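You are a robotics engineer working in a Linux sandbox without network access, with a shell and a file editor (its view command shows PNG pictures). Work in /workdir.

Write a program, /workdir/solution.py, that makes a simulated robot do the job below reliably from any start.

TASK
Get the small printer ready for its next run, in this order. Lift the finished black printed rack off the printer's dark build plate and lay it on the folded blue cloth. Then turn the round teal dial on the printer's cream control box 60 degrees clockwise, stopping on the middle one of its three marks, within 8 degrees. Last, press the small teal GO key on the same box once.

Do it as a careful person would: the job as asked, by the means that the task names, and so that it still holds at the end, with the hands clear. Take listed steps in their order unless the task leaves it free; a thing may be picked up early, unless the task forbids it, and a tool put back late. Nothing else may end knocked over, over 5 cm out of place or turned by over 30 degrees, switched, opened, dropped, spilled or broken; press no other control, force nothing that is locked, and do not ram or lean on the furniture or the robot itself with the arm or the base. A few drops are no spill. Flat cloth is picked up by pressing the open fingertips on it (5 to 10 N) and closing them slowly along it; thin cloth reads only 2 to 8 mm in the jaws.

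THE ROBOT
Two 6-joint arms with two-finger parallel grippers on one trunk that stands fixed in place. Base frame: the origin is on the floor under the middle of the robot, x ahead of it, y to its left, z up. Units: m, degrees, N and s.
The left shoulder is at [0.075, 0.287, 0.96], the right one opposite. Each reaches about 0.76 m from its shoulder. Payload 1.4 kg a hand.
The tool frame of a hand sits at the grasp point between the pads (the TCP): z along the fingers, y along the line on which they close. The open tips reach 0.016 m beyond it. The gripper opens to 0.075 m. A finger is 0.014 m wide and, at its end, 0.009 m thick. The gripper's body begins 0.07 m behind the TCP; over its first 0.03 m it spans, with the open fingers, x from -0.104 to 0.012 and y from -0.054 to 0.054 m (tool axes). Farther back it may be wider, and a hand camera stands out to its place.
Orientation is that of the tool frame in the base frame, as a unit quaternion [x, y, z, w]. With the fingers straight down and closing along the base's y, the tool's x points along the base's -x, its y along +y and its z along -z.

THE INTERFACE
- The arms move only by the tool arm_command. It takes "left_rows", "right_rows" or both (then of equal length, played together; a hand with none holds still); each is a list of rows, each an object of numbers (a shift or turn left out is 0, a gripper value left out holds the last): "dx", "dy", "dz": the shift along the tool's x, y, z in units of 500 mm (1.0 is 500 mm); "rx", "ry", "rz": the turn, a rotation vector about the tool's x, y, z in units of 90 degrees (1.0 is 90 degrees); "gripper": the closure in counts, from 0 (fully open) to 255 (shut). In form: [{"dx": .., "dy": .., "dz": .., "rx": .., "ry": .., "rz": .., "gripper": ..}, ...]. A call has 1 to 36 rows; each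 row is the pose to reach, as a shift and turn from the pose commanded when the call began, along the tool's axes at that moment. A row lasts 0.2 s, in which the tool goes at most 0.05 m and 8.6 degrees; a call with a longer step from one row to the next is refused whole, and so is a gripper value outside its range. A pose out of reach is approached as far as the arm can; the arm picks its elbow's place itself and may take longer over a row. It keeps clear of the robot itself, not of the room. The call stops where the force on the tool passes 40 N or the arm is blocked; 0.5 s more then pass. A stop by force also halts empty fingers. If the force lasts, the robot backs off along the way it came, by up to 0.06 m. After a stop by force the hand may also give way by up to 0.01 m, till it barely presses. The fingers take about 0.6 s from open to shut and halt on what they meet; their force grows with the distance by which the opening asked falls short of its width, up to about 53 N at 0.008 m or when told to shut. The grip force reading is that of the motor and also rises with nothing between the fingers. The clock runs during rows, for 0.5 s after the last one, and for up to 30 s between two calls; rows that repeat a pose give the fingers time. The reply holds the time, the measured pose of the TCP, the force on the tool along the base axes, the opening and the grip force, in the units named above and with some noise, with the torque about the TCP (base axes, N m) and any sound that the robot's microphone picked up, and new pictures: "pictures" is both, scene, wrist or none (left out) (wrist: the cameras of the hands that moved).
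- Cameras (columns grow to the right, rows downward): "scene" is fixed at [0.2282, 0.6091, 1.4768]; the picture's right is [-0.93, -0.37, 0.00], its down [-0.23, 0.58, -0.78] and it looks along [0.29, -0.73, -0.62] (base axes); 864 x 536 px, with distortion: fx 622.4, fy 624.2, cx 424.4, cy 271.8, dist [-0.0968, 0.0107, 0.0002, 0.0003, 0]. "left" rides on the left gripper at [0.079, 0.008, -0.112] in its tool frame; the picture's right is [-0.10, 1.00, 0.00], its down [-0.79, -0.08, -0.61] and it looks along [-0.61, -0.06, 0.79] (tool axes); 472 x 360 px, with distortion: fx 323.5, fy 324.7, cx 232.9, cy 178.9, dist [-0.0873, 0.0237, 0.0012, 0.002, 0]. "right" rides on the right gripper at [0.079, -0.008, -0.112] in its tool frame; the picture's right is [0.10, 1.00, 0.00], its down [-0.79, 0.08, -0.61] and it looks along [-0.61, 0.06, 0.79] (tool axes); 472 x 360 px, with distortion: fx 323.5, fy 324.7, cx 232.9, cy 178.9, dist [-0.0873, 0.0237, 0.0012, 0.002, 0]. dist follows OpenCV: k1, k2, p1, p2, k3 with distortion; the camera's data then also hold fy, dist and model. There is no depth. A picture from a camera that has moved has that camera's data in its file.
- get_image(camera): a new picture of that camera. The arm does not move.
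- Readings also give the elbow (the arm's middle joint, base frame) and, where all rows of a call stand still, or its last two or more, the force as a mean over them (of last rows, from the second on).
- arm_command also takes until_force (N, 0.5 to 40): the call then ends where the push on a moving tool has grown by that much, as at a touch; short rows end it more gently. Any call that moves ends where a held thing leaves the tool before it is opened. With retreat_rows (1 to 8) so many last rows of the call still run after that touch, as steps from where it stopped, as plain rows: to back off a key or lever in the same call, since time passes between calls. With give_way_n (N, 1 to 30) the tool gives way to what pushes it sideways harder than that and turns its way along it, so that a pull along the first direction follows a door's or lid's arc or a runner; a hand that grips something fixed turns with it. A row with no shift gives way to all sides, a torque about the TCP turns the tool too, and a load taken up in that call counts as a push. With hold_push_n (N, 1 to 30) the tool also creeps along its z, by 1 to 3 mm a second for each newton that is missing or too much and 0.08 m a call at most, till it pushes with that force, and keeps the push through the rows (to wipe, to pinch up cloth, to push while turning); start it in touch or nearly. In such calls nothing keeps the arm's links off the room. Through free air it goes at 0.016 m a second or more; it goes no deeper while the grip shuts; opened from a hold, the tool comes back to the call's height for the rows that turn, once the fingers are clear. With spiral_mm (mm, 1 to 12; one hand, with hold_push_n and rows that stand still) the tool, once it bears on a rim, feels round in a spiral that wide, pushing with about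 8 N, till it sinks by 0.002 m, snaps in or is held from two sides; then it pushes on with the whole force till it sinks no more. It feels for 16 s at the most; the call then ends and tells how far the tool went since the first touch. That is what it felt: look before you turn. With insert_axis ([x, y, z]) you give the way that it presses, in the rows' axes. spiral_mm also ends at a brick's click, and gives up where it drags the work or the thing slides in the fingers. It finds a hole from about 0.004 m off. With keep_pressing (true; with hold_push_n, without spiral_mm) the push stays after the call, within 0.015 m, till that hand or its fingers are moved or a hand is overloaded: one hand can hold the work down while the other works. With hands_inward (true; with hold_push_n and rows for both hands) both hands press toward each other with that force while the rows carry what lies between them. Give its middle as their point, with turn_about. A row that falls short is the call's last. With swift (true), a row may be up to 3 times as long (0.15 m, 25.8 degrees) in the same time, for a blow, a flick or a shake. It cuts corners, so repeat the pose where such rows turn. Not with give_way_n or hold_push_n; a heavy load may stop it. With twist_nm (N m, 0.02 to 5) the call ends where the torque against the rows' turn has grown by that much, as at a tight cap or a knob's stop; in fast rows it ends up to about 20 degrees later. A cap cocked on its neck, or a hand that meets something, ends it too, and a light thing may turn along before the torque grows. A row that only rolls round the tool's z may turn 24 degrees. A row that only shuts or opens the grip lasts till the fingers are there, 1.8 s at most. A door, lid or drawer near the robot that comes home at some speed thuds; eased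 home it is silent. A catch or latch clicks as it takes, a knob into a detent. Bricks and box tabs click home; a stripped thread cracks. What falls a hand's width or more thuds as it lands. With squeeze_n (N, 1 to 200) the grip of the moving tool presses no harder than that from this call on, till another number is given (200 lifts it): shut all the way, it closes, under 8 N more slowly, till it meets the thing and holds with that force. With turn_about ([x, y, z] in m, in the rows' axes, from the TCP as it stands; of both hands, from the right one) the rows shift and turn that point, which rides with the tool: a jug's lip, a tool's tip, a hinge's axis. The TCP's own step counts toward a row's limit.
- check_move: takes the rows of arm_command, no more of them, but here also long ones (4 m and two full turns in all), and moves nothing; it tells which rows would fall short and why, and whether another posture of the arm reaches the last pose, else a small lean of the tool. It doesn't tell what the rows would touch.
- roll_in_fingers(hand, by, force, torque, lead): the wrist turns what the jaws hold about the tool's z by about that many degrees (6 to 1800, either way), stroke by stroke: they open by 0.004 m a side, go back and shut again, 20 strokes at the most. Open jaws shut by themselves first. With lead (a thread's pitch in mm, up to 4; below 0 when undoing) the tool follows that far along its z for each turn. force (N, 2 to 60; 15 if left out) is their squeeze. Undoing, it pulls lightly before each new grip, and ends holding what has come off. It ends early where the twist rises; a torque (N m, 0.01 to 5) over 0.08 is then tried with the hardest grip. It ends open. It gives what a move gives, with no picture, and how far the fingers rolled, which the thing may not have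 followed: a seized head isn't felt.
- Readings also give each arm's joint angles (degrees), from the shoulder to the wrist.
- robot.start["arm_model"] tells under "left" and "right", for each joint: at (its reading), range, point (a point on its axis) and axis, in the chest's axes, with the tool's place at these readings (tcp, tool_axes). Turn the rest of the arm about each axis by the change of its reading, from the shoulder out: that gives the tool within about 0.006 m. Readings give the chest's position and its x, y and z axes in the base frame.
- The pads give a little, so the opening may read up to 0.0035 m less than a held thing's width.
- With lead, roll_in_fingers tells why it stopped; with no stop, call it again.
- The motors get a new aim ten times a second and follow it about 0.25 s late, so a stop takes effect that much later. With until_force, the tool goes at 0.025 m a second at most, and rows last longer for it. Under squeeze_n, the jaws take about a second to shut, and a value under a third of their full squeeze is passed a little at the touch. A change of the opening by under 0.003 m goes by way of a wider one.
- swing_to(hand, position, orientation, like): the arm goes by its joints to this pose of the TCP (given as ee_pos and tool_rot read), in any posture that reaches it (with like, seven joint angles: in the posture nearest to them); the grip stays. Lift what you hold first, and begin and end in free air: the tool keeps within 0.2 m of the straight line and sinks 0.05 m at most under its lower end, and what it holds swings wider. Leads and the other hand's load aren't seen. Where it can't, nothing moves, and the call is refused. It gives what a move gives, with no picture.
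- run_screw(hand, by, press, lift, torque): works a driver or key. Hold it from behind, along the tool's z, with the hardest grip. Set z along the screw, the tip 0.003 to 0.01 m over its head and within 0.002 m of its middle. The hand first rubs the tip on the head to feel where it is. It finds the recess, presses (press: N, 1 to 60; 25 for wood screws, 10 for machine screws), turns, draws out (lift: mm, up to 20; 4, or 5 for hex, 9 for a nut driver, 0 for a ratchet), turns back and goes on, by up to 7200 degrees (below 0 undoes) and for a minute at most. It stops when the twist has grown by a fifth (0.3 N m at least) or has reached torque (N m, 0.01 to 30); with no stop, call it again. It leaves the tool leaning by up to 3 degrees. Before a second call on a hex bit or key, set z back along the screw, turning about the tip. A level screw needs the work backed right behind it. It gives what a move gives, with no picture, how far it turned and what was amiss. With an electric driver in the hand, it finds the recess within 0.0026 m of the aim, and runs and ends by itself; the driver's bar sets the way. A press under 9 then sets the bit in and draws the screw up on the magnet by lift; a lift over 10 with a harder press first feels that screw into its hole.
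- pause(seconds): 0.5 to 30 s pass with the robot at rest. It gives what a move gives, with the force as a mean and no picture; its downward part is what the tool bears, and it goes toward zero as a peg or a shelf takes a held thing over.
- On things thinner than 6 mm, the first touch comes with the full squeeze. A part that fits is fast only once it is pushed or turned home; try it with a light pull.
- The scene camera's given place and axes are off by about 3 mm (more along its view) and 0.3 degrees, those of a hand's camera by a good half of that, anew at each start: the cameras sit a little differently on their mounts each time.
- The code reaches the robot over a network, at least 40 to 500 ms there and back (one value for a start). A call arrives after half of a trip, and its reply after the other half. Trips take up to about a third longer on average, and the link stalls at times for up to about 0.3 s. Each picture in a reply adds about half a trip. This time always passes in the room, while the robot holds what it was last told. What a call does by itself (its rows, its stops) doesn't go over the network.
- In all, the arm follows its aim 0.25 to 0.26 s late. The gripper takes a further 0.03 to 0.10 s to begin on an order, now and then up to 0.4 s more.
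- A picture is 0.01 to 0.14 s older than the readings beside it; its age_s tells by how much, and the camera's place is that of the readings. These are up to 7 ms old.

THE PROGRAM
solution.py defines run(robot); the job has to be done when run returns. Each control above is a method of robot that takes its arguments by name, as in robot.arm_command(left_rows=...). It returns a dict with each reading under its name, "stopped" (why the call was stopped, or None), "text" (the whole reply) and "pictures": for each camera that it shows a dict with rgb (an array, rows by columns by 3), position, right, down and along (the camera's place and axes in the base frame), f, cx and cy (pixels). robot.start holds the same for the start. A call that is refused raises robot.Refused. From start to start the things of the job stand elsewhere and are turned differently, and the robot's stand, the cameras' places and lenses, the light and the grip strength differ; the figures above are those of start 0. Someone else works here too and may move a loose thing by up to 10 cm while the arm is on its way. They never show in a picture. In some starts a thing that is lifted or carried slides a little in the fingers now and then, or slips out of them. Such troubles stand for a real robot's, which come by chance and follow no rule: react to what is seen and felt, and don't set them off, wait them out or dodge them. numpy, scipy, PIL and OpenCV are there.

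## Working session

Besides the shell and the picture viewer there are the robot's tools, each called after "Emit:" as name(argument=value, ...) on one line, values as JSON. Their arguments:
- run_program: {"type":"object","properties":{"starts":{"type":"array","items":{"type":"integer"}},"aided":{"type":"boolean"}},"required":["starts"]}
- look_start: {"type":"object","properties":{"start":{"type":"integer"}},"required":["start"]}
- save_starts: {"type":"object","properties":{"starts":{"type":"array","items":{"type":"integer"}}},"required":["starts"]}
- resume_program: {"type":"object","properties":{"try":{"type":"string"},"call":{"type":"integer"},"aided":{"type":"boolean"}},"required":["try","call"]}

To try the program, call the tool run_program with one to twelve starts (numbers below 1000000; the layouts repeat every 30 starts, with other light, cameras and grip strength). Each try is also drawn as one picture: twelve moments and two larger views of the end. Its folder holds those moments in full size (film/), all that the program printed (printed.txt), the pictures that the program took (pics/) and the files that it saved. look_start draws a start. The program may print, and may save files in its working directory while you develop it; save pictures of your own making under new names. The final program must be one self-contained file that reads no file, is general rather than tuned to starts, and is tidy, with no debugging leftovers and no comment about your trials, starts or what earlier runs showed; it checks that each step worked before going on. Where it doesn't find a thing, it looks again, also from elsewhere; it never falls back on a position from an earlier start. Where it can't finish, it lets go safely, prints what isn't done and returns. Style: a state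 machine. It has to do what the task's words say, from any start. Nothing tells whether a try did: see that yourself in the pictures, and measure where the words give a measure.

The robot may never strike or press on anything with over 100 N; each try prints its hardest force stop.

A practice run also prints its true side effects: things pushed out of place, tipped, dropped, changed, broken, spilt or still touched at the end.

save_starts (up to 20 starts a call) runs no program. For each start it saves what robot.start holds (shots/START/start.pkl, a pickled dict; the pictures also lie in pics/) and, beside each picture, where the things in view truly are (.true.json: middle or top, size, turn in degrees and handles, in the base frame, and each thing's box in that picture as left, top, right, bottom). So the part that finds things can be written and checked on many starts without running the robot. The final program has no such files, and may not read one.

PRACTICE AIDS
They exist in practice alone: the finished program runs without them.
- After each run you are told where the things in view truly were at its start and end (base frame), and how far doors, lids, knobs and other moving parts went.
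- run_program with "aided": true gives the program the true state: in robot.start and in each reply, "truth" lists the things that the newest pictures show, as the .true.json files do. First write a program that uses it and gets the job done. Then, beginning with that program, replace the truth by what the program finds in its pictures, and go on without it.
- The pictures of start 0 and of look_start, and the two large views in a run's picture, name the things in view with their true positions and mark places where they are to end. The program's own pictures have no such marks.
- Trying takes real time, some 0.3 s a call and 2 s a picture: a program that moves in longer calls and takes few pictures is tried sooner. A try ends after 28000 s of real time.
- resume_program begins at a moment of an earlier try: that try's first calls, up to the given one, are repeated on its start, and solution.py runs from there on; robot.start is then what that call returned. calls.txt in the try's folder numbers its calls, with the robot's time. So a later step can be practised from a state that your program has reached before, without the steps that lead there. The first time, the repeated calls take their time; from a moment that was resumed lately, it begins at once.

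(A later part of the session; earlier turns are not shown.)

```bash
cd /workdir; sh dev/final.sh; cat dev/src/10_head.py dev/src/20_models.py dev/src/30_kin.py dev/src/40_vision.py
```

```text
"""Get the small printer ready for its next run.

The job is a state machine (see Job): find the printer, lay the rack on the cloth, turn the
dial to its middle mark, press GO once, and take the hands away.

The arms' readings are off by degrees, so every picture of the control panel also serves to
calibrate the camera and the arm that took it (see Survey). All planning is done in the printer's
frame: origin on the floor under the dial, x into the desk, y to the left, z up.
Lengths are in metres and angles in radians unless a name says otherwise.
"""
from collections import Counter

import cv2
import numpy as np
from scipy.ndimage import map_coordinates
from scipy.optimize import least_squares
from scipy.spatial.transform import Rotation

DEG = np.pi / 180
X, Y, Z = np.eye(3)
HANDS = ("left", "right")


class Trouble(Exception):
    """A step did not work out as planned."""


# ---------------------------------------------------------------- poses and shapes

def unit(v):
    return v / np.linalg.norm(v, axis=-1, keepdims=True)


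def pose(axes=np.eye(3), origin=(0, 0, 0)):
    """4 x 4 pose; like most helpers here it also takes stacks of values."""
    axes, origin = np.asarray(axes, float), np.asarray(origin, float)
    T = np.zeros(np.broadcast_shapes(axes.shape[:-2], origin.shape[:-1]) + (4, 4))
    T[..., :3, :3], T[..., :3, 3], T[..., 3, 3] = axes, origin, 1
    return T


def shift(v):
    return pose(origin=v)


def turn(rotvec):
    rotvec = np.asarray(rotvec, float)
    axes = Rotation.from_rotvec(rotvec.reshape(-1, 3)).as_matrix()
    return pose(axes.reshape(rotvec.shape[:-1] + (3, 3)))


def yawed(angle):
    return turn(np.multiply.outer(angle, Z))


def above(T, height):
    return shift(np.multiply.outer(height, Z)) @ T


def inv(T):
    back = np.swapaxes(T[..., :3, :3], -1, -2)
    return pose(back, -np.einsum("...ij,...j->...i", back, T[..., :3, 3]))


def apply(T, points):
    return np.asarray(points, float) @ np.swapaxes(T[..., :3, :3], -1, -2) + (
        T[:3, 3] if T.ndim == 2 else T[..., None, :3, 3])


def from_vector(v):
    """Pose from six numbers: a rotation vector and a shift."""
    return shift(v[..., 3:6]) @ turn(v[..., :3])


def to_vector(T):
    rotvec = Rotation.from_matrix(T[..., :3, :3].reshape(-1, 3, 3)).as_rotvec()
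    return np.concatenate([rotvec.reshape(T.shape[:-2] + (3,)), T[..., :3, 3]], -1)


def between(A, B, share):
    """Poses on the straight way from A to B."""
    return A @ from_vector(np.multiply.outer(share, to_vector(inv(A) @ B)))


def yaw_of(T):
    return np.arctan2(T[..., 1, 0], T[..., 0, 0])


def wrap(angle, period=2 * np.pi):
    return (angle + period / 2) % period - period / 2


def grid(*axes):
    """All combinations of the given values, one flat array for each."""
    return [a.ravel() for a in np.meshgrid(*axes, indexing="ij")]


def rectangle(x0, x1, y0, y1):
    return np.array([(x0, y0), (x1, y0), (x1, y1), (x0, y1)])


def circle(radius, count=24):
    angles = np.arange(count) * 2 * np.pi / count
    return radius * np.c_[np.cos(angles), np.sin(angles)]


def level(polygon, z):
    return np.c_[polygon, np.full(len(polygon), z)]


def prism(polygon, z0, z1):
    return np.vstack([level(polygon, z0), level(polygon, z1)])


# ---------------------------------------------------------------- the things of the job

DESK_Z, PLATE_Z, CLOTH_Z = 0.760, 0.850, 0.780
DESK_EDGE_X = -0.112
PLATE = (-0.029, 0.211, -0.347, -0.093)
ON_PLATE = np.array([0.06, -0.21, PLATE_Z])

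# The control panel slopes by 20 degrees. Its own frame lies at the foot of the dial.
PANEL = shift((0, 0, 0.799)) @ turn(-20 * DEG * Y)
PANEL_MIDDLE = apply(PANEL, (0.025, -0.012, 0))
DIAL_RADIUS, DIAL_TOP, POINTER_TOP = 0.0164, 0.010, 0.011
DIAL_MIDDLE_MARK = 0.0                  # pointer angle about the panel's z; it starts at +60 degrees
GO_KEY = np.array([-0.012, -0.048, 0.0012])
PANEL_PARTS = [apply(PANEL, part) for part in (
    level(rectangle(0.04415, 0.07977, -0.05875, 0.03487), -0.0009),     # display
    prism(circle(DIAL_RADIUS), 0.0001, DIAL_TOP),                       # dial
    prism(rectangle(-0.0165, -0.0075, -0.055, -0.041), -0.001, 0.0012),  # GO key
    prism(rectangle(0.0155, 0.0245, -0.0585, -0.0415), -0.001, 0.0012))]  # TYPE key

# The rack is a slab with five teeth. Its frame: x along it, y toward the teeth, z from its underside.
RACK_WIDTH, RACK_HEIGHT = 0.063, 0.020
RACK_SLAB = np.array([(-0.083, -0.0315), (0.070, -0.0315), (0.084, -0.013), (0.084, 0.006), (-0.083, 0.006)])
RACK_TOOTH = np.array([(-0.081, 0.006), (-0.054, 0.006), (-0.064, 0.0285), (-0.083, 0.0315)])
RACK_FACES = [level(RACK_SLAB, 0.0155)] + [level(RACK_TOOTH + (0.034 * k, 0), 0.019) for k in range(5)]
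RACK_BOX = prism(rectangle(-0.084, 0.084, -0.0315, 0.0315), 0, RACK_HEIGHT)
RACK_BALLS = level(np.transpose(grid(np.linspace(-0.076, 0.076, 6), (-0.024, 0.024))), RACK_HEIGHT / 2)
UPTURN = shift(RACK_HEIGHT * Z) @ turn(np.pi * X)       # lays it on its back in the same place

CLOTH_SIDE = 0.164
CLOTH_AREA, CLOTH_STEP = (-0.18, 0.24, -0.06, 0.56), 0.002      # the part of the desk that is searched for it

# Boxes as (frame, low corner, high corner): what a fallen rack may rest on, and all that the arms keep clear of.
CONTROL_BOX = (PANEL, (-0.034, -0.068, -0.06), (0.089, 0.044, 0.001))
SUPPORTS = [
    CONTROL_BOX,
    (PANEL, (-0.017, -0.017, 0.0), (0.017, 0.017, DIAL_TOP)),           # dial
    (pose(), (DESK_EDGE_X, -1.5, 0.62), (0.8, 1.5, DESK_Z)),            # desk
    (pose(), (PLATE[0], PLATE[2], 0.7), (0.45, PLATE[3], PLATE_Z)),     # bed and build plate
    (pose(), (0.19, -0.087, 0.7), (0.25, -0.033, 0.826)),               # motor at the foot of the gantry
]
FURNITURE = SUPPORTS + [
    (pose(), (-0.055, -0.33, 0.7), (0.0, -0.11, 0.826)),                # front of the bed's frame
    (pose(), (0.212, -0.42, 0.7), (0.40, -0.02, 1.25)),                 # gantry
    (pose(), (0.226, -0.02, 0.7), (0.40, 0.14, 1.25)),                  # power supply
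    (pose(), (0.165, -0.142, 0.933), (0.23, -0.086, 1.05)),             # print head
    (pose(), (0.13, -0.13, 1.05), (0.25, 0.13, 1.35)),                  # arch of the feed tube
    (pose(), (0.16, 0.06, 0.95), (0.30, 0.14, 1.1)),                    # its way down to the spool
    (pose(), (0.165, 0.13, 0.7), (0.8, 1.5, 0.85)),                     # spool and loose things
    (pose(), (0.0, 0.50, 0.7), (0.8, 1.5, 0.80)),                       # tools farther along the desk
    (pose(), (0.33, 0.48, 0.7), (0.8, 1.5, 1.10)),                      # filament dryer
    (pose(), (-0.11, -0.50, 0.7), (0.8, -0.37, 0.80)),                  # cords beside the printer
    (pose(), (0.05, -1.5, 0.7), (0.8, -0.48, 1.6)),                     # the neighbouring printer
]
# Until the printer is found, the arms stay close to the robot and high up (base frame).
UNSEEN_ROOM = [(pose(), (0.1, -2, 0), (2, 2, 0.90)), (pose(), (0.44, -2, 0), (2, 2, 2))]
# The robot's cross-beam and mast, in the base frame.
TRUNK = [((-0.10, -0.43, 0.0), (0.175, 0.43, 0.86)), ((-0.05, -0.04, 0.8), (0.03, 0.04, 2.0))]
# What falls on the sloping control box hits its keys and slides off the desk, so the rack is carried
# past behind the box. A passage holds the rack's possible poses at its two ends; the best comes first.
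_PASSAGE_ENDS = np.array([[(0.106, -0.115, 0.895)], [(0.120, 0.065, 0.885)]])
PASSAGES = [shift(_PASSAGE_ENDS) @ yawed(np.r_[-16:9:8, 164:189:8] * DEG)]
PASSAGES += [shift(_PASSAGE_ENDS - nearer * X) @ yawed(np.arange(0, 360, 10) * DEG) for nearer in (0, 0.03)]


def cloth_box(cloth):
    return cloth, (-CLOTH_SIDE / 2, -CLOTH_SIDE / 2, DESK_Z - CLOTH_Z), (CLOTH_SIDE / 2, CLOTH_SIDE / 2, 0)


def box_gaps(points, boxes):
    """Distance from each point to the nearest box."""
    nearest = np.inf
    for frame, low, high in boxes:
        local = (points - frame[:3, 3]) @ frame[:3, :3]
        outside = np.maximum(np.subtract(low, local), np.subtract(local, high))
        gap = np.linalg.norm(np.maximum(outside, 0), axis=-1) + np.minimum(outside.max(-1), 0)
        nearest = np.minimum(nearest, gap)
    return nearest


# ---------------------------------------------------------------- the arm

# Joint values: azimuth, shoulder, elbow bend (0 is straight), wrist pitch, wrist swing, roll.
# An arm's root frame lies on its first axis at the height of the shoulder.
SHOULDER_OUT, UPPER_ARM, FOREARM, WRIST, FOREARM_KINK = 0.02, 0.264, 0.2522, 0.074, 13.76 * DEG
HUB_TO_TCP = np.array([0.044, 0, 0.1663])
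JOINT_LOW = np.array([-140, -80, 14, -85, -84, -114]) * DEG
JOINT_HIGH = np.array([140, 112, 155, 85, 84, 114]) * DEG
FULL_OPENING, TIP_REACH, TIP_HALF_WIDTH = 0.075, 0.016, 0.007
FINGERTIP_BALLS = 6


def _fingers(opening):
    """Outline of each finger (tool frame) at its tip, its waist and its root."""
    half = opening / 2
    cuts = ((TIP_REACH, -0.007, 0.007, 0.0, 0.006), (-0.020, -0.042, 0.009, -0.001, 0.016),
            (-0.050, -0.104, 0.012, -0.003, 0.035), (-0.066, -0.104, 0.012, -0.003, 0.035))
    return [[level(rectangle(x0, x1, side * (half + y0), side * (half + y1)), z) for z, x0, x1, y0, y1 in cuts]
            for side in (-1, 1)]


def hand_balls(opening):
    """Balls (x, y, z, radius) in the tool frame that stand for the hand; fingertips first."""
    half = opening / 2
    balls = [(x, s * (half + 0.004), 0.011, 0.005) for x in (-0.003, 0.003) for s in (-1, 1)]
    balls += [(x, s * (half + 0.008), -0.022, 0.006) for x in (0.004, -0.036) for s in (-1, 1)]
    for s in (-1, 1):
        balls += [(x, s * (half + 0.017), -0.038, 0.009) for x in (-0.004, -0.025)]
        balls += [(x, s * (half + 0.025), -0.056, 0.011) for x in (0.002, -0.048, -0.096)]
        balls += [(x, s * 0.022, -0.072, 0.014) for x in (-0.002, -0.048, -0.092)]
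    balls += [(-0.044, 0, z, 0.031) for z in (-0.105, -0.14, -0.175)] + [(-0.08, 0, -0.098, 0.02)]
    balls += [(0.088, 0, -0.118, 0.02), (0.055, 0, -0.121, 0.009), (0.025, 0, -0.121, 0.009)]
    return np.array(balls)


def _chain(q):
    """Tool pose and the balls (centres, radii) of the links, in the root frame."""
    azimuth, shoulder, bend, pitch, swing, roll = (q[..., i, None] for i in range(6))
    out, across = np.cos(azimuth) * X + np.sin(azimuth) * Y, np.cos(azimuth) * Y - np.sin(azimuth) * X

    def heading(angle):
        return np.sin(angle) * out + np.cos(angle) * Z

    start = SHOULDER_OUT * out
    elbow = start + UPPER_ARM * heading(shoulder)
    wrist = elbow + FOREARM * heading(shoulder + bend)
    slope = shoulder + bend + FOREARM_KINK + pitch
    hub, inward = wrist + WRIST * heading(slope), heading(slope + np.pi / 2)
    z = np.cos(swing) * heading(slope) + np.sin(swing) * across
    x = np.cos(roll) * inward + np.sin(roll) * np.cross(z, inward)
    tool = pose(np.stack([x, np.cross(z, x), z], -1), hub + HUB_TO_TCP[0] * x + HUB_TO_TCP[2] * z)
    knee = elbow + 0.06 * heading(shoulder + bend + FOREARM_KINK - np.pi / 2)
    centres = [start + (elbow - start) * t for t in (0.35, 0.7, 1)]
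    centres += [knee + (wrist - knee) * t for t in (0, 0.25, 0.5, 0.75, 1)] + [hub - 0.07 * inward]
    return tool, np.stack(centres, -2), np.array([0.045, 0.045, 0.055, 0.05, 0.04, 0.04, 0.04, 0.045, 0.045])


def forward(q):
    return _chain(q)[0]


def inverse(T):
    """Joint values for a tool pose in the root frame; out of reach, the bend comes out as 0."""
    x, z = T[..., :3, 0], T[..., :3, 2]
    hub = T[..., :3, 3] - T[..., :3, :3] @ HUB_TO_TCP
    azimuth = np.arctan2(hub[..., 1], hub[..., 0])
    out = np.cos(azimuth)[..., None] * X + np.sin(azimuth)[..., None] * Y
    slope = np.arctan2((z * out).sum(-1), z[..., 2]) % (2 * np.pi)
    swing = np.arcsin(np.clip((z * np.cross(Z, out)).sum(-1), -1, 1))
    far = (hub * out).sum(-1) - SHOULDER_OUT - WRIST * np.sin(slope)
    high = hub[..., 2] - WRIST * np.cos(slope)
    bend = np.arccos(np.clip((far ** 2 + high ** 2 - UPPER_ARM ** 2 - FOREARM ** 2) / (2 * UPPER_ARM * FOREARM), -1, 1))
    shoulder = np.arctan2(far, high) - np.arctan2(FOREARM * np.sin(bend), UPPER_ARM + FOREARM * np.cos(bend))
    inward = np.cos(slope)[..., None] * out - np.sin(slope)[..., None] * Z
    roll = np.arctan2((np.cross(inward, x) * z).sum(-1), (inward * x).sum(-1))
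    return np.stack([azimuth, shoulder, bend, slope - shoulder - bend - FOREARM_KINK, swing, roll], -1)


def joint_room(q):
    """How far the joints are from their nearest limit; negative beyond it."""
    return np.minimum(q - JOINT_LOW, JOINT_HIGH - q).min(-1)


def arm_balls(root, q, opening):
    """Centres and radii of the balls that stand for an arm; fingertips first."""
    tool, centres, radii = _chain(q)
    hand = hand_balls(opening)
    centres = np.concatenate([apply(tool, hand[:, :3]), centres], -2)
    return apply(root, centres), np.r_[hand[:, 3], radii]


def hand_solids(opening):
    """Convex pieces (tool frame) of the hand that its own camera sees."""
    pieces = [np.vstack(cuts[i:i + 2]) for cuts in _fingers(opening) for i in range(3)]
    return pieces + [prism(rectangle(-0.104, 0.012, -0.075, 0.075), -0.075, -0.060)]


# ---------------------------------------------------------------- pictures

class View:
    """A picture together with its camera's pose in the printer's frame."""

    def __init__(self, picture, place):
        self.place = place
        self.rgb = np.asarray(picture["rgb"], np.float32)
        self.white = np.percentile(self.rgb[::4, ::4].mean(-1), 95)
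        self.focal = np.array([picture["f"], picture.get("fy", picture["f"])])
        self.centre = np.array([picture["cx"], picture["cy"]])
        self.dist = np.asarray(picture.get("dist", np.zeros(5)), float)
        self.free = np.ones(self.rgb.shape[:2], np.float32)     # 0 where the robot hides the room
        self.free[:3], self.free[-3:], self.free[:, :3], self.free[:, -3:] = 0, 0, 0, 0
        self._edges = {}

    def edges(self, blur):
        if blur not in self._edges:
            self._edges[blur] = edge_field(self.rgb, self.free, blur)
        return self._edges[blur]

    def pixels(self, local):
        """Pixels of points given in the camera's frame."""
        flat = local[..., :2] / np.maximum(local[..., 2:], 1e-3)
        x, y = np.clip(flat[..., 0], -3, 3), np.clip(flat[..., 1], -3, 3)
        k1, k2, p1, p2, k3 = self.dist
        r2 = np.minimum(x * x + y * y, 1.5)
        gain = 1 + r2 * (k1 + r2 * (k2 + r2 * k3))
        bent = np.stack([x * gain + 2 * p1 * x * y + p2 * (r2 + 2 * x * x),
                         y * gain + p1 * (r2 + 2 * y * y) + 2 * p2 * x * y], -1)
        return bent * self.focal + self.centre

    def project(self, points, place=None):
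        return self.pixels(apply(inv(self.place if place is None else place), points))

    def ray(self, pixel):
        matrix = np.array([[self.focal[0], 0, self.centre[0]], [0, self.focal[1], self.centre[1]], [0, 0, 1]])
        flat = cv2.undistortPoints(np.array([[pixel]], float), matrix, self.dist).ravel()
        return self.place[:3, :3] @ unit(np.r_[flat, 1])

    def hide_solid(self, local, rim=3):
        """Mask a convex solid given in the camera's frame."""
        hull = cv2.convexHull(np.int32(self.pixels(local)))
        cv2.fillConvexPoly(self.free, hull, 0)
        cv2.polylines(self.free, [hull], True, 0, 2 * rim)

    def hide_balls(self, centres, radii):
        for local, radius in zip(apply(inv(self.place), centres), radii):
            if local[2] > radius:
                self.hide_solid(local + level(circle(radius, 12), 0))

    def sample(self, image, pixels):
        where = [pixels[..., 1], pixels[..., 0]]
        if image.ndim == 2:
            return map_coordinates(image, where, order=1)
        return np.stack([map_coordinates(image[..., c], where, order=1) for c in range(image.shape[2])], -1)

    def plan(self, surface, bounds, step):
        """A surface seen square on (rows along its x, columns along its y), and where it is well in sight."""
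        xs, ys = np.arange(bounds[0], bounds[1], step), np.arange(bounds[2], bounds[3], step)
        points = apply(surface, level(np.transpose(grid(xs, ys)), 0)).reshape(len(xs), len(ys), 3)
        pixels = np.float32(self.project(points))
        rgb, free = (cv2.remap(image, pixels, None, cv2.INTER_LINEAR) for image in (self.rgb, self.free))
        return rgb, (free > 0.99) & (unit(self.place[:3, 3] - points) @ surface[:3, 2] > 0.25)


def tealness(rgb):
    red, green, blue = np.moveaxis(rgb + 5, -1, 0)
    return ((green - red) / (green + red) > 0.14) & (abs(green - blue) / (green + blue) < 0.13) & (green > 35)


def blueness(rgb):
    red, green, blue = np.moveaxis(rgb + 5, -1, 0)
    return (blue > 1.45 * red) & (blue > 1.28 * green) & (blue > 35)


# ---------------------------------------------------------------- the control panel

def _panel_probes():
    """Spots on the panel that should look cream, dark and teal."""
    cream = [(x, y) for x in (-0.025, 0.040) for y in (-0.056, -0.04, -0.02, 0.0, 0.02, 0.036)]
    cream += [(0.004, -0.048), (-0.008, -0.029), (-0.008, 0.029), (0.004, -0.03), (0.031, -0.05)]
    dark = [(x, y) for x in (0.050, 0.074) for y in (-0.052, -0.032, -0.012, 0.008, 0.028)]
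    teal = np.vstack([level(circle(0.009, 6), DIAL_TOP), [GO_KEY + 0.0045 * Y * s for s in (-1, 1)]])
    return [apply(PANEL, spots) for spots in (level(np.array(cream), -0.001), level(np.array(dark), -0.001), teal)]


PANEL_PROBES = _panel_probes()
DIAL_MIDDLE = apply(PANEL, (0, 0, 0.7 * DIAL_TOP))


def panel_likeness(view, places):
    """How much the picture looks like the panel (0 to 1) from each of these camera poses."""
    cream, dark, teal = (view.sample(view.rgb, view.project(spots, places)) for spots in PANEL_PROBES)
    seen = [view.sample(view.free, view.project(spots, places)) for spots in PANEL_PROBES]
    white = np.maximum(np.median(cream[..., 0], -1, keepdims=True), 60)
    fits = [(cream[..., 0] > 0.72 * white) & (cream[..., 2] < 1.2 * cream[..., 0]),
            dark[..., 0] < 0.68 * white, tealness(teal)]
    return np.prod([((fit * s).sum(-1) + 0.5) / (s.sum(-1) + 1 + 0.2 * (1 - s).sum(-1))
                    for fit, s in zip(fits, seen)], 0) ** 0.5


def teal_spots(view):
    """Rays toward teal blobs, with the distance at which each would be as large as the dial."""
    mask = (tealness(cv2.blur(view.rgb, (2, 2))) & (view.free > 0)).astype(np.uint8)
    _, _, stats, centres = cv2.connectedComponentsWithStats(cv2.morphologyEx(mask, cv2.MORPH_CLOSE, np.ones((5, 5))))
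    return [(view.ray(centre - 0.5), view.focal[0] * DIAL_RADIUS / np.sqrt(area / np.pi))
            for centre, area in zip(centres[1:], stats[1:, cv2.CC_STAT_AREA]) if area >= 30]


def search_panel(view):
    """Camera poses from which the picture may show the panel, the likeliest first.

    Only the height and the slope of view.place are relied on, and those loosely.
    """
    found = []
    for ray, size_distance in teal_spots(view):
        distance = (DIAL_MIDDLE[2] - view.place[2, 3]) / min(ray[2], -0.05)
        if 0.5 < size_distance / distance < 2.2:
            scale, yaw = grid(np.array([0.88, 0.94, 1, 1.06, 1.13]), np.arange(0, 360, 4) * DEG)
            places = shift(DIAL_MIDDLE) @ yawed(yaw) @ pose(view.place[:3, :3], -np.outer(scale * distance, ray))
            likeness = panel_likeness(view, places) - 0.3 * abs(scale - 1)
            found.append((likeness.max(), places[likeness >= likeness.max() - 1e-6]))
    return [places[len(places) // 2] for score, places in sorted(found, key=lambda f: -f[0])[:3] if score > 0.5]


def aim_at_panel(view):
    """Camera poses near view.place that are turned so as to put the dial on a teal blob."""
    wanted = DIAL_MIDDLE - view.place[:3, 3]
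    places = []
    for ray, size_distance in teal_spots(view):
        axis = np.cross(ray, unit(wanted))
        if np.linalg.norm(axis) < 14 * DEG and 0.6 < size_distance / np.linalg.norm(wanted) < 2:
            rolls = turn(np.outer(np.arange(-8, 9, 2) * DEG, unit(wanted)))
            options = shift(view.place[:3, 3]) @ rolls @ turn(axis) @ pose(view.place[:3, :3])
            likeness = panel_likeness(view, options)
            best = options[likeness >= likeness.max() - 1e-6]
            places.append((likeness.max(), best[len(best) // 2]))
    return [place for score, place in sorted(places, key=lambda p: -p[0])[:2] if score > 0.4]


def _outline(view, place, solid):
    """Points on the outline of a convex solid as the camera sees it, with outward normals."""
    corners = view.project(solid, place)
    hull = cv2.convexHull(corners.astype(np.float32), returnPoints=False).ravel()
    trim = 1.5 if len(solid) <= 8 else 0
    points, normals = [], []
    for i, j in zip(hull, np.roll(hull, -1)):
        side = corners[j] - corners[i]
        length = np.hypot(*side)
        if length > 2 * trim + 1:
            normal = np.array([side[1], -side[0]]) / length
            count = int(np.clip((length - 2 * trim) / 3, 1, 30))
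            for t in (trim + (np.arange(count) + 0.5) / count * (length - 2 * trim)) / length:
                points.append(solid[i] + t * (solid[j] - solid[i]))
                normals.append(normal * np.sign(normal @ (corners[i] - corners[hull].mean(0))))
    return np.reshape(points, (-1, 3)), np.reshape(normals, (-1, 2))


def _panel_edges(view, place, reach):
    """Outline points of the panel's parts and the dark-to-cream edges found next to them."""
    points, normals = map(np.vstack, zip(*(_outline(view, place, part) for part in PANEL_PARTS)))
    pixels = view.project(points, place)
    steps = np.arange(-reach - 2, reach + 2.1, 0.5)
    line = pixels[:, None] + normals[:, None] * steps[:, None]
    aside = normals[:, None, ::-1] * (-1, 1)
    profile = sum(view.sample(view.rgb[..., 0], line + k * aside) for k in (-1, 0, 1)) / 3
    rise, rows = profile[:, 4:] - profile[:, :-4], np.arange(len(points))
    peak = rise[:, 2:-2].argmax(1) + 2
    weights = np.maximum(np.stack([rise[rows, peak + k] for k in range(-2, 3)], 1) - rise[rows, peak, None] / 2, 0)
    offsets = steps[peak + 2] + weights @ np.arange(-1, 1.1, 0.5) / (weights.sum(1) + 1e-9)
    found = pixels + normals * offsets[:, None]
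    good = (rise[rows, peak] > 0.13 * profile.max(1) + 5) & (view.sample(view.free, found) > 0.99)
    return points[good], normals[good], found[good], len(points)


def fit_panel(view, place):
    """Refine a camera pose on the panel's edges.

    Returns the pose and the information matrix of its error (a small motion in the printer's
    frame about the dial), or None where the picture does not bear the fit out.
    """
    centred, size = shift(DIAL_MIDDLE), view.focal[0] / np.linalg.norm(place[:3, 3] - DIAL_MIDDLE)
    hold = np.array([1 / 0.06] * 3 + [1 / 0.01] * 3 + [3])
    for reach in np.maximum(np.array([0.007, 0.005, 0.003, 0.0015, 0.001]) * size, 2):
        points, normals, found, wanted = _panel_edges(view, place, reach)
        if len(points) < 25:
            return None

        def misses(v):
            moved = centred @ from_vector(v) @ inv(centred) @ place
            return np.r_[((view.project(points, moved) - found) * normals).sum(1) + v[6], v * hold]

        fit = least_squares(misses, np.zeros(7), loss="cauchy", f_scale=reach / 6, x_scale=1 / hold, max_nfev=25)
        place = centred @ from_vector(fit.x) @ inv(centred) @ place
    close = abs(fit.fun[:-7]) < 0.6
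    if close.sum() < max(25, 0.4 * wanted) or close.mean() < 0.7 or panel_likeness(view, place) < 0.6:
        return None
    slopes = np.vstack([fit.jac[:-7][close] / 0.25, np.diag(hold)])
    return place, np.linalg.inv(np.linalg.inv(slopes.T @ slopes)[:6, :6])


def pointer_angle(view):
    """Angle of the dial's white pointer about the panel's z, or None where it is not clearly seen."""
    spots = np.transpose(grid(*[np.linspace(-0.014, 0.014, 113)] * 2))
    spots = spots[np.linalg.norm(spots, axis=1) < 0.014]
    pixels = view.project(apply(PANEL, level(spots, POINTER_TOP)))
    red = view.sample(view.rgb[..., 0], pixels)
    glow = red - np.median(red)
    if view.sample(view.free, pixels).min() < 0.99 or glow.max() < 0.4 * np.median(red):
        return None
    weights, spots = np.maximum(glow - 0.4 * glow.max(), 0), spots @ (1, 1j)
    middle = np.average(spots, weights=weights)
    skew = wrap(np.angle(weights @ (spots - middle) ** 2) / 2 - np.angle(middle), np.pi)
    clear = abs(skew) < 5 * DEG and abs(middle) > 0.007 and abs(np.angle(middle)) < 70 * DEG
    return np.angle(middle) + skew / 2 if clear else None


def display_text(view):
    """The display's lettering as a pattern that can be compared with another, or None where it is hidden."""
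    rgb, shown = view.plan(PANEL, (0.050, 0.074, -0.054, 0.030), 0.0005)
    letters = cv2.GaussianBlur(rgb[..., 1], (0, 0), 1.5) - cv2.GaussianBlur(rgb[..., 1], (0, 0), 5)
    return unit(letters.ravel()) if shown.all() and letters.std() > 4 else None
```

```bash
cd /workdir; cat dev/src/45_things.py dev/src/50_survey.py dev/src/70_plans.py
```

```text
# ---------------------------------------------------------------- the rack and the cloth

def edge_field(rgb, free, blur):
    """Edges of brightness and colour as (cos, sin) of twice their normal's angle, whatever their contrast."""
    logs = np.log(rgb + 10)
    field = 0
    for channel in (logs.mean(-1), 2 * (logs[..., 2] - logs[..., 0])):
        down, right = np.gradient(cv2.GaussianBlur(channel, (0, 0), blur) * blur)
        field = field + (right + 1j * down) ** 2
    field = field / np.sqrt((abs(field) + 1e-9) * (cv2.GaussianBlur(abs(field), (0, 0), 2.5 * blur) + 0.02 ** 2))
    inside = cv2.erode(np.float32(free > 0.99), np.ones((5, 5)))
    return np.float32(np.dstack([field.real, field.imag]) * inside[..., None])


def _along(starts, ends, spacing=0.003):
    """Points spread over straight edges, each with its stretch of the edge as a vector."""
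    points, stretches = [], []
    for start, end in zip(starts, ends):
        count = int(np.ceil(np.linalg.norm(end - start) / spacing))
        points += [start + (end - start) * (k + 0.5) / count for k in range(count)]
        stretches += [(end - start) / count] * count
    return np.array(points), np.array(stretches)


_TOPS = np.vstack(RACK_FACES), np.vstack([np.roll(face, -1, 0) for face in RACK_FACES])
_FEET = [corners * (1, 1, 0) for corners in _TOPS]
RACK_TOP_EDGES = _along(*_TOPS, 0.001)
RACK_EDGES = _along(np.vstack([_TOPS[0], _FEET[0], _FEET[0]]), np.vstack([_TOPS[1], _FEET[1], _TOPS[0]]))
RACK_SPOTS = np.vstack([level(np.transpose(grid(np.linspace(-0.072, 0.062, 9), (-0.022, -0.012, -0.002))), 0.0155)]
                       + [tooth.mean(0) for tooth in RACK_FACES[1:]])
RACK_SKIN = prism(np.transpose(grid(np.linspace(-0.083, 0.083, 15), np.linspace(-0.031, 0.031, 4))), 0.001, 0.018)
RACK_CORE = np.vstack([prism(np.transpose(grid(np.linspace(-0.079, 0.067, 8), (-0.028, 0.003))), 0.003, 0.013),
                       prism(np.transpose(grid(np.linspace(-0.072, 0.064, 5), [0.025])), 0.003, 0.016)])


def _hidden_by_rack(points, eye):
    """Which of these points the rack hides from the eye (all in the rack's frame)."""
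    hidden = np.zeros(len(points), bool)
    for face in RACK_FACES:
        normals = np.vstack([unit(np.cross(np.roll(face, -1, 0) - face, Z)), Z, -Z])
        limits = np.r_[(normals[:-2] * face).sum(1), face[0, 2], 0] - 0.0003
        rate = (eye - points) @ normals.T + 1e-12
        crossing = (limits - points @ normals.T) / rate
        hidden |= np.where(rate < 0, crossing, 0).max(1).clip(0) < np.where(rate > 0, crossing, 1).min(1)
    return hidden


def _hidden_by_box(points, eye):
    """Which of these points the control box hides from the eye."""
    sight_lines = points[:, None] + unit(eye - points)[:, None] * np.arange(0.01, 0.1, 0.012)[:, None]
    return box_gaps(sight_lines, [CONTROL_BOX]).min(1) < -0.002


def apart(rack, other):
    """How far the rack's corners lie from where they are in another pose."""
    return np.linalg.norm(apply(rack, RACK_BOX) - apply(other, RACK_BOX), axis=1).max()


def lies_level(rack):
    return abs(rack[2, 2]) > np.cos(0.1 * DEG)


def distinct(racks, most=4):
    """The first few of these poses that differ from one another."""
    kept = []
    for rack in racks:
        if len(kept) < most and all(apart(rack, other) > 0.015 for other in kept):
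            kept.append(rack)
    return kept


def rack_match(view, rack, moves, blur):
    """How well the picture's edges bear out the rack after each of some small moves, and the share in sight."""
    eye = view.place[:3, 3]
    shown = ~_hidden_by_rack(RACK_EDGES[0], apply(inv(rack), eye)) & ~_hidden_by_box(apply(rack, RACK_EDGES[0]), eye)
    points, stretches = RACK_EDGES[0][shown], RACK_EDGES[1][shown]
    pixels = view.project(apply(rack, points))
    runs = (view.project(apply(rack, points + stretches)) - pixels) @ (1, 1j)
    normals = -runs ** 2 / (abs(runs) + 1e-9) / (abs(runs).sum() + 1e-9)
    field = view.sample(view.edges(blur), view.project(apply(rack @ moves, points)))
    return field[..., 0] @ normals.real + field[..., 1] @ normals.imag, view.sample(view.free, pixels) @ abs(normals)


def rack_brightness(view, rack):
    """Brightness of the place where the rack would be, as a share of the picture's white."""
    pixels = view.project(apply(rack, RACK_SPOTS))
    greys = view.sample(view.rgb, pixels).mean(-1)[view.sample(view.free, pixels) > 0.99]
    return np.percentile(greys, 75) / view.white if len(greys) > 5 else 1


def _nudge_rack(views, rack, size, count, random):
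    """The best of some random moves of about that size, and its fit; a level rack stays on its surface."""
    freedom = np.array([0, 0, 12, 1, 1, 0] if lies_level(rack) else [20, 12, 12, 1, 1, 1])
    moves = from_vector(np.vstack([np.zeros(6), random.normal(size=(count, 6)) * freedom * size]))
    scales = [view.focal[0] / np.linalg.norm(view.place[:3, 3] - rack[:3, 3]) for view in views]
    fits, shares = zip(*(rack_match(view, rack, moves, max(1, round(0.5 * size * scale)))
                         for view, scale in zip(views, scales)))
    return rack @ moves[sum(fits).argmax()], sum(fits).max() / max(sum(shares), 0.6)


def refine_rack(views, rack):
    """Move a rack to fit the pictures; returns its pose and how well it fits (0 to 1)."""
    random = np.random.default_rng(0)
    for size in np.geomspace(0.004, 0.0004, 6 if lies_level(rack) else 20):
        rack, fit = _nudge_rack(views, rack, size, 120, random)
    return rack, fit * np.clip(1.7 - 2 * min(rack_brightness(view, rack) for view in views), 0.5, 1)


def search_rack(views, surface, bounds, step=0.002):
    """Poses in which the rack may lie on a level surface, the likeliest first."""
    margin = 0.092
    area = np.add(bounds, (-margin, margin, -margin, margin))
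    field = sum(edge_field(*view.plan(surface @ shift(0.017 * Z), area, step / 2), 2.0)[::2, ::2] for view in views)
    size = round(margin / step)
    found = []
    for rack in yawed(np.arange(0, 360, 3) * DEG):
        cells = np.int32(np.round(apply(rack, RACK_TOP_EDGES[0]) / step)) + size
        doubled = (unit(RACK_TOP_EDGES[1] @ rack[:2, :3].T) @ (1j, 1)) ** 2
        pattern = np.zeros((2 * size + 1, 2 * size + 1, 2), np.float32)
        np.add.at(pattern, (cells[:, 0], cells[:, 1]), -np.c_[doubled.real, doubled.imag])
        _, score, _, (column, row) = cv2.minMaxLoc(cv2.matchTemplate(field, pattern, cv2.TM_CCORR))
        found.append((score, surface @ shift((bounds[0] + row * step, bounds[2] + column * step, 0)) @ rack))
    return distinct([rack for _, rack in sorted(found, key=lambda f: -f[0])])


def _resting_poses(held, supports, random, count=20000, step=0.003):
    """Poses, near one in which the rack was held, in which it has tipped until it rests on these boxes."""
    corner = held[:3, 3] * (1, 1, 0) + (-0.18, -0.18, DESK_Z - 0.03)
    cells = corner + step * np.stack(np.indices((120, 120, 45)), -1)
    relief = np.where(box_gaps(cells, supports) < 0.001, cells[..., 2], 0).max(-1)
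    middles = held[:3, 3] + random.uniform(-0.07, 0.07, (count, 3))
    axes = yawed(yaw_of(held) + random.normal(0, 20 * DEG, count)) @ turn(random.normal(0, 15 * DEG, (count, 1)) * X)
    centring = shift(-RACK_HEIGHT / 2 * Z)
    for tipping in np.geomspace(15, 1, 20) * DEG:
        points = apply(shift(middles) @ axes @ centring, RACK_SKIN)
        rows, columns = np.int32((points - corner)[..., :2] / step + 0.5).clip(0, len(relief) - 1).transpose(2, 0, 1)
        depths = relief[rows, columns] - points[..., 2]
        axes = turn(tipping * np.cross(Z, unit(middles - points[np.arange(count), depths.argmax(1)]))) @ axes
        middles[:, 2] += depths.max(1)
    return (shift(middles) @ axes @ centring)[middles[:, 2] > DESK_Z]


def search_fallen_rack(views, held, supports):
    """Poses in which a fallen rack may rest: dark in all pictures, and with the edges in the right places."""
    random = np.random.default_rng(0)
    racks = _resting_poses(held, supports, random)
    racks = racks[apply(racks, RACK_CORE)[..., 1].max(1) > PLATE[3] + 0.02]     # on the plate, all is dark
    racks, light = np.vstack([racks, racks @ UPTURN]), 0
    for view in views:
        shade = np.clip(4 * view.rgb.max(-1) / view.white - 1.4, 0, 1) - 0.15
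        light = light + view.sample(shade * view.free, view.project(apply(racks, RACK_CORE))).mean(-1)
    fits = [_nudge_rack(views, rack, 0.003, 40, random) for rack in racks[np.argsort(light)[:200]]]
    return distinct([rack for rack, _ in sorted(fits, key=lambda fit: -fit[1])])


def cloth_evidence(views):
    """Seen from above over CLOTH_AREA: 1 where a picture shows blue, a little below 0 where all show something else."""
    blue = shown = False
    for view in views:
        rgb, seen = view.plan(shift((CLOTH_Z - 0.006) * Z), CLOTH_AREA, CLOTH_STEP)
        blue, shown = blue | (blueness(rgb) & seen), shown | seen
    return np.float32(np.where(blue, 1, -0.2 * shown))


def cloth_match(evidence, cloth):
    """The mean evidence within a pose of the cloth: about the share of it that shows as blue."""
    spots = apply(cloth, level(np.transpose(grid(*[np.linspace(-0.49, 0.49, 50) * CLOTH_SIDE] * 2)), 0))
    return map_coordinates(evidence, (spots[:, :2] - CLOTH_AREA[::2]).T / CLOTH_STEP, order=1).mean()


def search_cloth(evidence):
    """The likeliest pose of the cloth."""
    size = round(0.75 * CLOTH_SIDE / CLOTH_STEP)
    offsets = level(np.transpose(grid(*[np.arange(-size, size + 1) * CLOTH_STEP] * 2)), 0)
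    found = []
    for yaw in np.arange(0, 90, 3) * DEG:
        square = np.float32(abs(apply(yawed(-yaw), offsets)).max(1) < CLOTH_SIDE / 2).reshape(2 * size + 1, -1)
        scores = cv2.filter2D(evidence, -1, square / square.sum(), borderType=cv2.BORDER_CONSTANT)
        cell = np.array(np.unravel_index(scores.argmax(), scores.shape))
        found.append((scores.max(), shift(np.r_[CLOTH_AREA[::2] + cell * CLOTH_STEP, CLOTH_Z]) @ yawed(yaw)))
    return max(found, key=lambda f: f[0])[1]


# ---------------------------------------------------------------- calibration

def picture_pose(picture):
    axes = np.transpose([picture["right"], picture["down"], picture["along"]])
    return pose(Rotation.from_matrix(axes).as_matrix(), picture["position"])


def tool_pose(reply, hand):
    return pose(Rotation.from_quat(reply[hand + "_tool_rot"]).as_matrix(), reply[hand + "_ee_pos"])


class Survey:
    """Where the printer stands and how the cameras and arms differ from their readings.

    One least-squares fit explains all pictures of the panel. Its unknowns: the printer's pose, the
    scene camera's mount and, for each arm, joint offsets, its root's mount and its camera's mount.
    """
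    PRINTER, SCENE = slice(0, 6), slice(6, 12)
    ARM = {"left": 12, "right": 30}
    ARM_SPREAD = np.r_[np.array([1, 1, 1.5, 2.5, 2, 2.5]) * DEG, np.array([0.6, 0.6, 0.05]) * DEG, [0.007] * 3,
                       [0.2 * DEG] * 3, [0.0015] * 3]
    SPREAD = np.r_[1e-4, 1e-4, 1, 0.3, 0.3, 0.01, [0.3 * DEG] * 3, 0.003, 0.003, 0.005, ARM_SPREAD, ARM_SPREAD]
    UNEXPLAINED = np.diag(np.r_[[0.12 * DEG] * 3, [0.0005] * 3] ** 2)

    def __init__(self, start):
        chest = pose(np.transpose(start["chest axes"]), start["chest position"])
        self.read_root, self.read_mount = {}, {}
        for hand in HANDS:
            axis, shoulder = start["arm_model"][hand]["point"][:2]
            self.read_root[hand] = shift(apply(chest, (axis[0], axis[1], shoulder[2])))
            self.read_mount[hand] = inv(tool_pose(start, hand)) @ picture_pose(start["pictures"][hand])
        self.rough = pose()             # the printer in the base frame, before the fit
        self.values = np.zeros(len(self.SPREAD))
        self.sightings = []

    def base(self, values=None):
        """The base frame, seen from the printer's."""
        return inv(self.rough @ from_vector((self.values if values is None else values)[..., self.PRINTER]))

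    def arm(self, hand, values=None):
        """An arm's root in the printer's frame, its joint offsets and its camera in the tool frame."""
        own = (self.values if values is None else values)[..., self.ARM[hand]:self.ARM[hand] + 18]
        root = self.base(values) @ self.read_root[hand] @ from_vector(own[..., 6:12])
        return root, own[..., :6], self.read_mount[hand] @ from_vector(own[..., 12:])

    def tool(self, hand, reading, values=None):
        """True tool pose in the printer's frame, from the pose that the motors read."""
        root, offsets, _ = self.arm(hand, values)
        local = inv(self.read_root[hand]) @ reading
        q = inverse(local)
        return root @ forward(q + offsets) @ inv(forward(q)) @ local

    def camera(self, name, reading, values=None):
        """True camera pose in the printer's frame, from the pose given with its picture."""
        if name == "scene":
            mount = from_vector((self.values if values is None else values)[..., self.SCENE])
            return self.base(values) @ reading @ mount
        return self.tool(name, reading @ inv(self.read_mount[name]), values) @ self.arm(name, values)[2]

    def add(self, name, reading, place, information):
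        """Take in one sighting of the panel and fit everything anew."""
        if not self.sightings:
            whole = reading @ inv(place)
            dial = apply(whole, DIAL_MIDDLE)
            self.rough = shift((dial[0], dial[1], 0)) @ yawed(yaw_of(whole))
        weight = np.linalg.cholesky(np.linalg.inv(np.linalg.inv(information) + self.UNEXPLAINED))
        self.sightings.append((name, reading, place, weight))
        nudges = np.vstack([np.zeros(len(self.SPREAD)), np.diag(self.SPREAD) * 1e-4])
        for _ in range(4):
            rows = [(self.values + nudges) / self.SPREAD]
            for sighting in self.sightings:
                miss = self._miss(self.values + nudges, *sighting)
                rows.append(miss / np.sqrt(1 + miss[0] @ miss[0] / 30))
            rows = np.hstack(rows)
            slopes = (rows[1:] - rows[0]).T / 1e-4
            self.values = self.values - np.linalg.lstsq(slopes, rows[0], rcond=None)[0] * self.SPREAD

    def _miss(self, values, name, reading, place, weight):
        centred = shift(DIAL_MIDDLE)
        return to_vector(inv(centred) @ self.camera(name, reading, values) @ inv(place) @ centred) @ weight

    def count(self, name):
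        return sum(sighting[0] == name for sighting in self.sightings)


# ---------------------------------------------------------------- choosing how to take hold

HOVER = 0.05            # every touch is made in a straight line from this far above
DIAL_OPENING = 0.050
NO_PLAN = -np.inf       # the score of what cannot be done


def leaning(heading, pitch, spot):
    """Tool poses that lean about the closing line, the fingertips on z = 0 and a spot of the tool over the origin."""
    tools = turn(np.outer(np.pi / 2 + pitch, Y))
    ahead = (tools[:, 0, :3] * spot).sum(1)
    height = TIP_REACH * np.sin(pitch) + TIP_HALF_WIDTH * abs(np.cos(pitch))
    return yawed(heading) @ shift(np.c_[-ahead, 0 * ahead, height]) @ tools


def backed_off(tools, distance):
    """Tool poses raised as steeply as can be done without a shift along the closing line."""
    line = tools[..., :3, 1]
    return shift(distance * unit(Z - line * line[..., 2:])) @ tools


def tips_get_down(touches, opening, obstacles):
    """Whether the fingertips pass all obstacles on their way down to these touches, and do not sink in there."""
    tips = hand_balls(opening)[:FINGERTIP_BALLS]
    return np.all([box_gaps(apply(backed_off(touches, height), tips[:, :3]), obstacles) - tips[:, 3] > gap
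                   for height, gap in ((0, -0.0025), (0.014, 0.002), (0.028, 0.002))], (0, -1))


def ease(arm, touches, opening, approach=HOVER):
    """How well an arm gets to these touches and to where it approaches them from: 1 is at ease, 0 just barely."""
    q, room = arm.solve(np.stack([touches, backed_off(touches, approach)]))
    score = np.minimum(room.min(0) / (12 * DEG), 1)
    score[score > 0] *= tips_get_down(touches[score > 0], opening, arm.cell.obstacles(rack=False))
    gaps = arm.clearance(q[:, score > 0], opening, touching=True)
    score[score > 0] = np.minimum(score[score > 0], (gaps.min(0, initial=1) - 0.004 - arm.caution) / 0.014)
    return score


def rated(easiness, merit):
    """A plan's score: its ease and its other merits, or NO_PLAN where the arm does not get there."""
    return np.where(easiness > 0, easiness + merit, NO_PLAN)


def plan_laying(arm, grips, cloth):
    """For each grip (the tool in the rack's frame): the score of the best way to lay the rack, and its pose then."""
    yaw, back = grid(np.arange(0, 360, 7.5) * DEG, (0, -0.015, 0.015))
    racks = cloth @ yawed(yaw) @ shift(np.outer(back, X))
    centred, diagonal = -20 * abs(back), 0.05 * abs(np.sin(2 * yaw))
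    score = rated(ease(arm, racks @ grips[:, None], RACK_WIDTH), centred + diagonal)
    return score.max(1), racks[score.argmax(1)]


def passes_box(arm, grips):
    """For each grip: whether the rack can be carried past behind the control box."""
    return ease(arm, PASSAGES[0] @ grips[:, None, None], RACK_WIDTH, 0).max(2).min(1) > 0.65


def upright(rack):
    """The hand takes a rack that lies on its back as it would take an upright one in its place."""
    return rack if rack[2, 2] > 0 else rack @ UPTURN


def rack_grips(skews, lifts):
    """Grips across the rack's width (the tool in the rack's frame), each with a merit.

    The arms reach the rack only with the hand leaning along it. A skewed grip takes it by one end
    and lets the closing fingers turn it straight; a lifted one stays above its underside.
    """
    backs, pitches = np.arange(0, 0.081, 0.008), np.arange(0, 111, 3) * DEG
    side, skew, lift, back, pitch = grid((0, np.pi), skews, lifts, backs, pitches)
    spots = yawed(side) @ shift(np.outer(lift, Z) - np.outer(back, X)) @ yawed(skew)
    ahead, across, _ = np.moveaxis(apply(inv(spots), RACK_TOP_EDGES[0][::3]), -1, 0)
    tip = TIP_REACH * np.cos(pitch) + TIP_HALF_WIDTH * np.sin(pitch)
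    heel = tip - 2 * TIP_HALF_WIDTH * np.sin(pitch) - (RACK_HEIGHT - lift) / np.tan(np.clip(pitch, DEG, 45 * DEG))

    def span(margin):
        inside = (ahead < tip[:, None] + margin) & (ahead > heel[:, None] - margin)
        return np.where(inside, across, 1).min(1), np.where(inside, across, -1).max(1)

    (low, high), (sure_low, sure_high) = span(0.004), span(-0.008)
    fits = (high - low < FULL_OPENING - 0.006) & (sure_high - sure_low > RACK_WIDTH - 0.007)
    fits &= (pitch > 16 * DEG) | (back > 0.03)      # or else the rack's end meets the palm
    grips = spots @ shift(np.outer((low + high) / 2, Y)) @ leaning(0 * side, pitch, np.zeros(3))
    awkwardness = 0.3 * (back / 0.06) ** 2 + 60 * np.maximum(high - low - RACK_WIDTH, 0) + abs(skew) + 40 * lift
    return grips[fits], (0.1 * np.sin(pitch) - awkwardness)[fits]


def straightened(grip):
    """A grip as it is once the fingers have turned the rack straight and centred it."""
    skew = wrap(np.arctan2(-grip[0, 1], grip[1, 1]), np.pi)
    return pose(yawed(-skew)[:3, :3] @ grip[:3, :3], grip[:3, 3] * (1, 0, 1))


def plan_pick(arm, rack, cloth):
    """The best grip on the lying rack that also lets it be laid on the cloth, as (score, grip).

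    Plain grips are tried first, and awkward ones only until a good one is found.
    """
    best = NO_PLAN, None
    skews = np.arange(-24, 25, 4) * DEG
    for grips, merit in (rack_grips(*kinds) for kinds in (([0], [0]), (skews, [0]), (skews, (0.004, 0.008)))):
        score = ease(arm, rack @ grips, FULL_OPENING)
        tried = [k for k in np.argsort(-(score + merit)) if score[k] > 0][:150]
        if tried:
            held = np.array([straightened(grip) for grip in grips[tried]])
            laying = plan_laying(arm, held, cloth)[0]
            total = np.minimum(score[tried], laying - 0.05) + merit[tried] + 0.4 * passes_box(arm, held)
            best = max(best, (total.max(), grips[tried][total.argmax()]), key=lambda plan: plan[0])
        if best[0] > 0.7:
            break
    return best


def drawn(rack, along, ways):
    """The rack's poses once a spot along it has been drawn these ways, with its other end trailing."""
    spot, tail = apply(rack, np.outer((along, -0.075 * np.sign(along)), X))
    swing = np.angle((spot + ways - tail) @ (1, 1j, 0) / ((spot - tail) @ (1, 1j, 0)))
    return shift(spot + ways) @ yawed(swing) @ shift(-spot) @ rack


def plan_drawing(arm, rack, cloth):
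    """The best way to draw a hemmed-in rack free under the shut fingertips, as (score, tool pose, way).

    It leads to where either arm has a grip, or else toward the cloth.
    """
    best, (grips, merit) = (NO_PLAN, None, None), rack_grips([0], [0])
    heading, pitch = grid(np.arange(0, 360, 12) * DEG, np.arange(30, 91, 6) * DEG)
    ways = level(np.vstack([circle(length, 12) for length in (0.018, 0.035)]), 0)
    rise = 0.5 / max(abs(rack[2, 1]) / RACK_WIDTH, abs(rack[2, 2]) / RACK_HEIGHT)
    for along in (-0.06, -0.02, 0.02, 0.06):
        spot = apply(rack, (along, 0, RACK_HEIGHT / 2)) + rise * Z
        touches = shift(spot) @ leaning(heading, pitch, TIP_REACH * Z)
        at_first = ease(arm, touches, 0)
        for way, moved in zip(ways, drawn(rack, along, ways)) if at_first.max() > 0 else []:
            score = rated(np.minimum(at_first, ease(arm, shift(way) @ touches, 0)), 0.5 * np.sin(pitch))
            if score.max() > NO_PLAN and box_gaps(apply(moved, RACK_BALLS), arm.cell.obstacles(rack=False)).min() > 0:
                grip = max(rated(ease(a, moved @ grips, FULL_OPENING), merit).max() for a in arm.cell.arms.values())
                total = max(grip, -0.5) - 1.5 + 10 * abs(along) + 0.2 * score.max() + 3 * way @ unit(cloth[:3, 3] - spot)
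                best = max(best, (total, touches[score.argmax()], way), key=lambda plan: plan[0])
    return best


def on_dial(tools, angle):
    """Tool poses turned about the dial's axis."""
    return PANEL @ yawed(angle) @ inv(PANEL) @ tools


def plan_dial(arm, stroke):
    """The best grip on the dial for turning it by that angle, as (score, tool pose)."""
    heading, pitch = grid(np.arange(0, 360, 6) * DEG, np.arange(35, 116, 5) * DEG)
    grips = PANEL @ shift(0.003 * Z) @ leaning(heading, pitch, 0.011 * Z)       # clear of the raised marks
    easiness = ease(arm, on_dial(grips, np.linspace(0, stroke, 4)[:, None]), DIAL_OPENING).min(0)
    steep, off_keys = np.sin(pitch), 0.1 * abs(np.sin(heading + stroke / 2))
    score = rated(easiness, steep + off_keys)
    return score.max(), grips[score.argmax()]


def plan_key(arm):
    """The best pose of the shut fingers on the GO key, as (score, tool pose); leaning fingers skid."""
    heading, pitch = grid(np.arange(0, 360, 6) * DEG, np.arange(35, 116, 5) * DEG)
    lowest_edge = np.outer(np.clip(np.cos(pitch) / 0.25, -1, 1), TIP_HALF_WIDTH * X) + TIP_REACH * Z
    touches = PANEL @ shift(GO_KEY) @ leaning(heading, pitch, lowest_edge)
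    steep, along_key = 6 * np.sin(pitch), 0.1 * abs(np.sin(heading))
    score = rated(ease(arm, touches, 0), steep + along_key)
    return score.max(), touches[score.argmax()]
```

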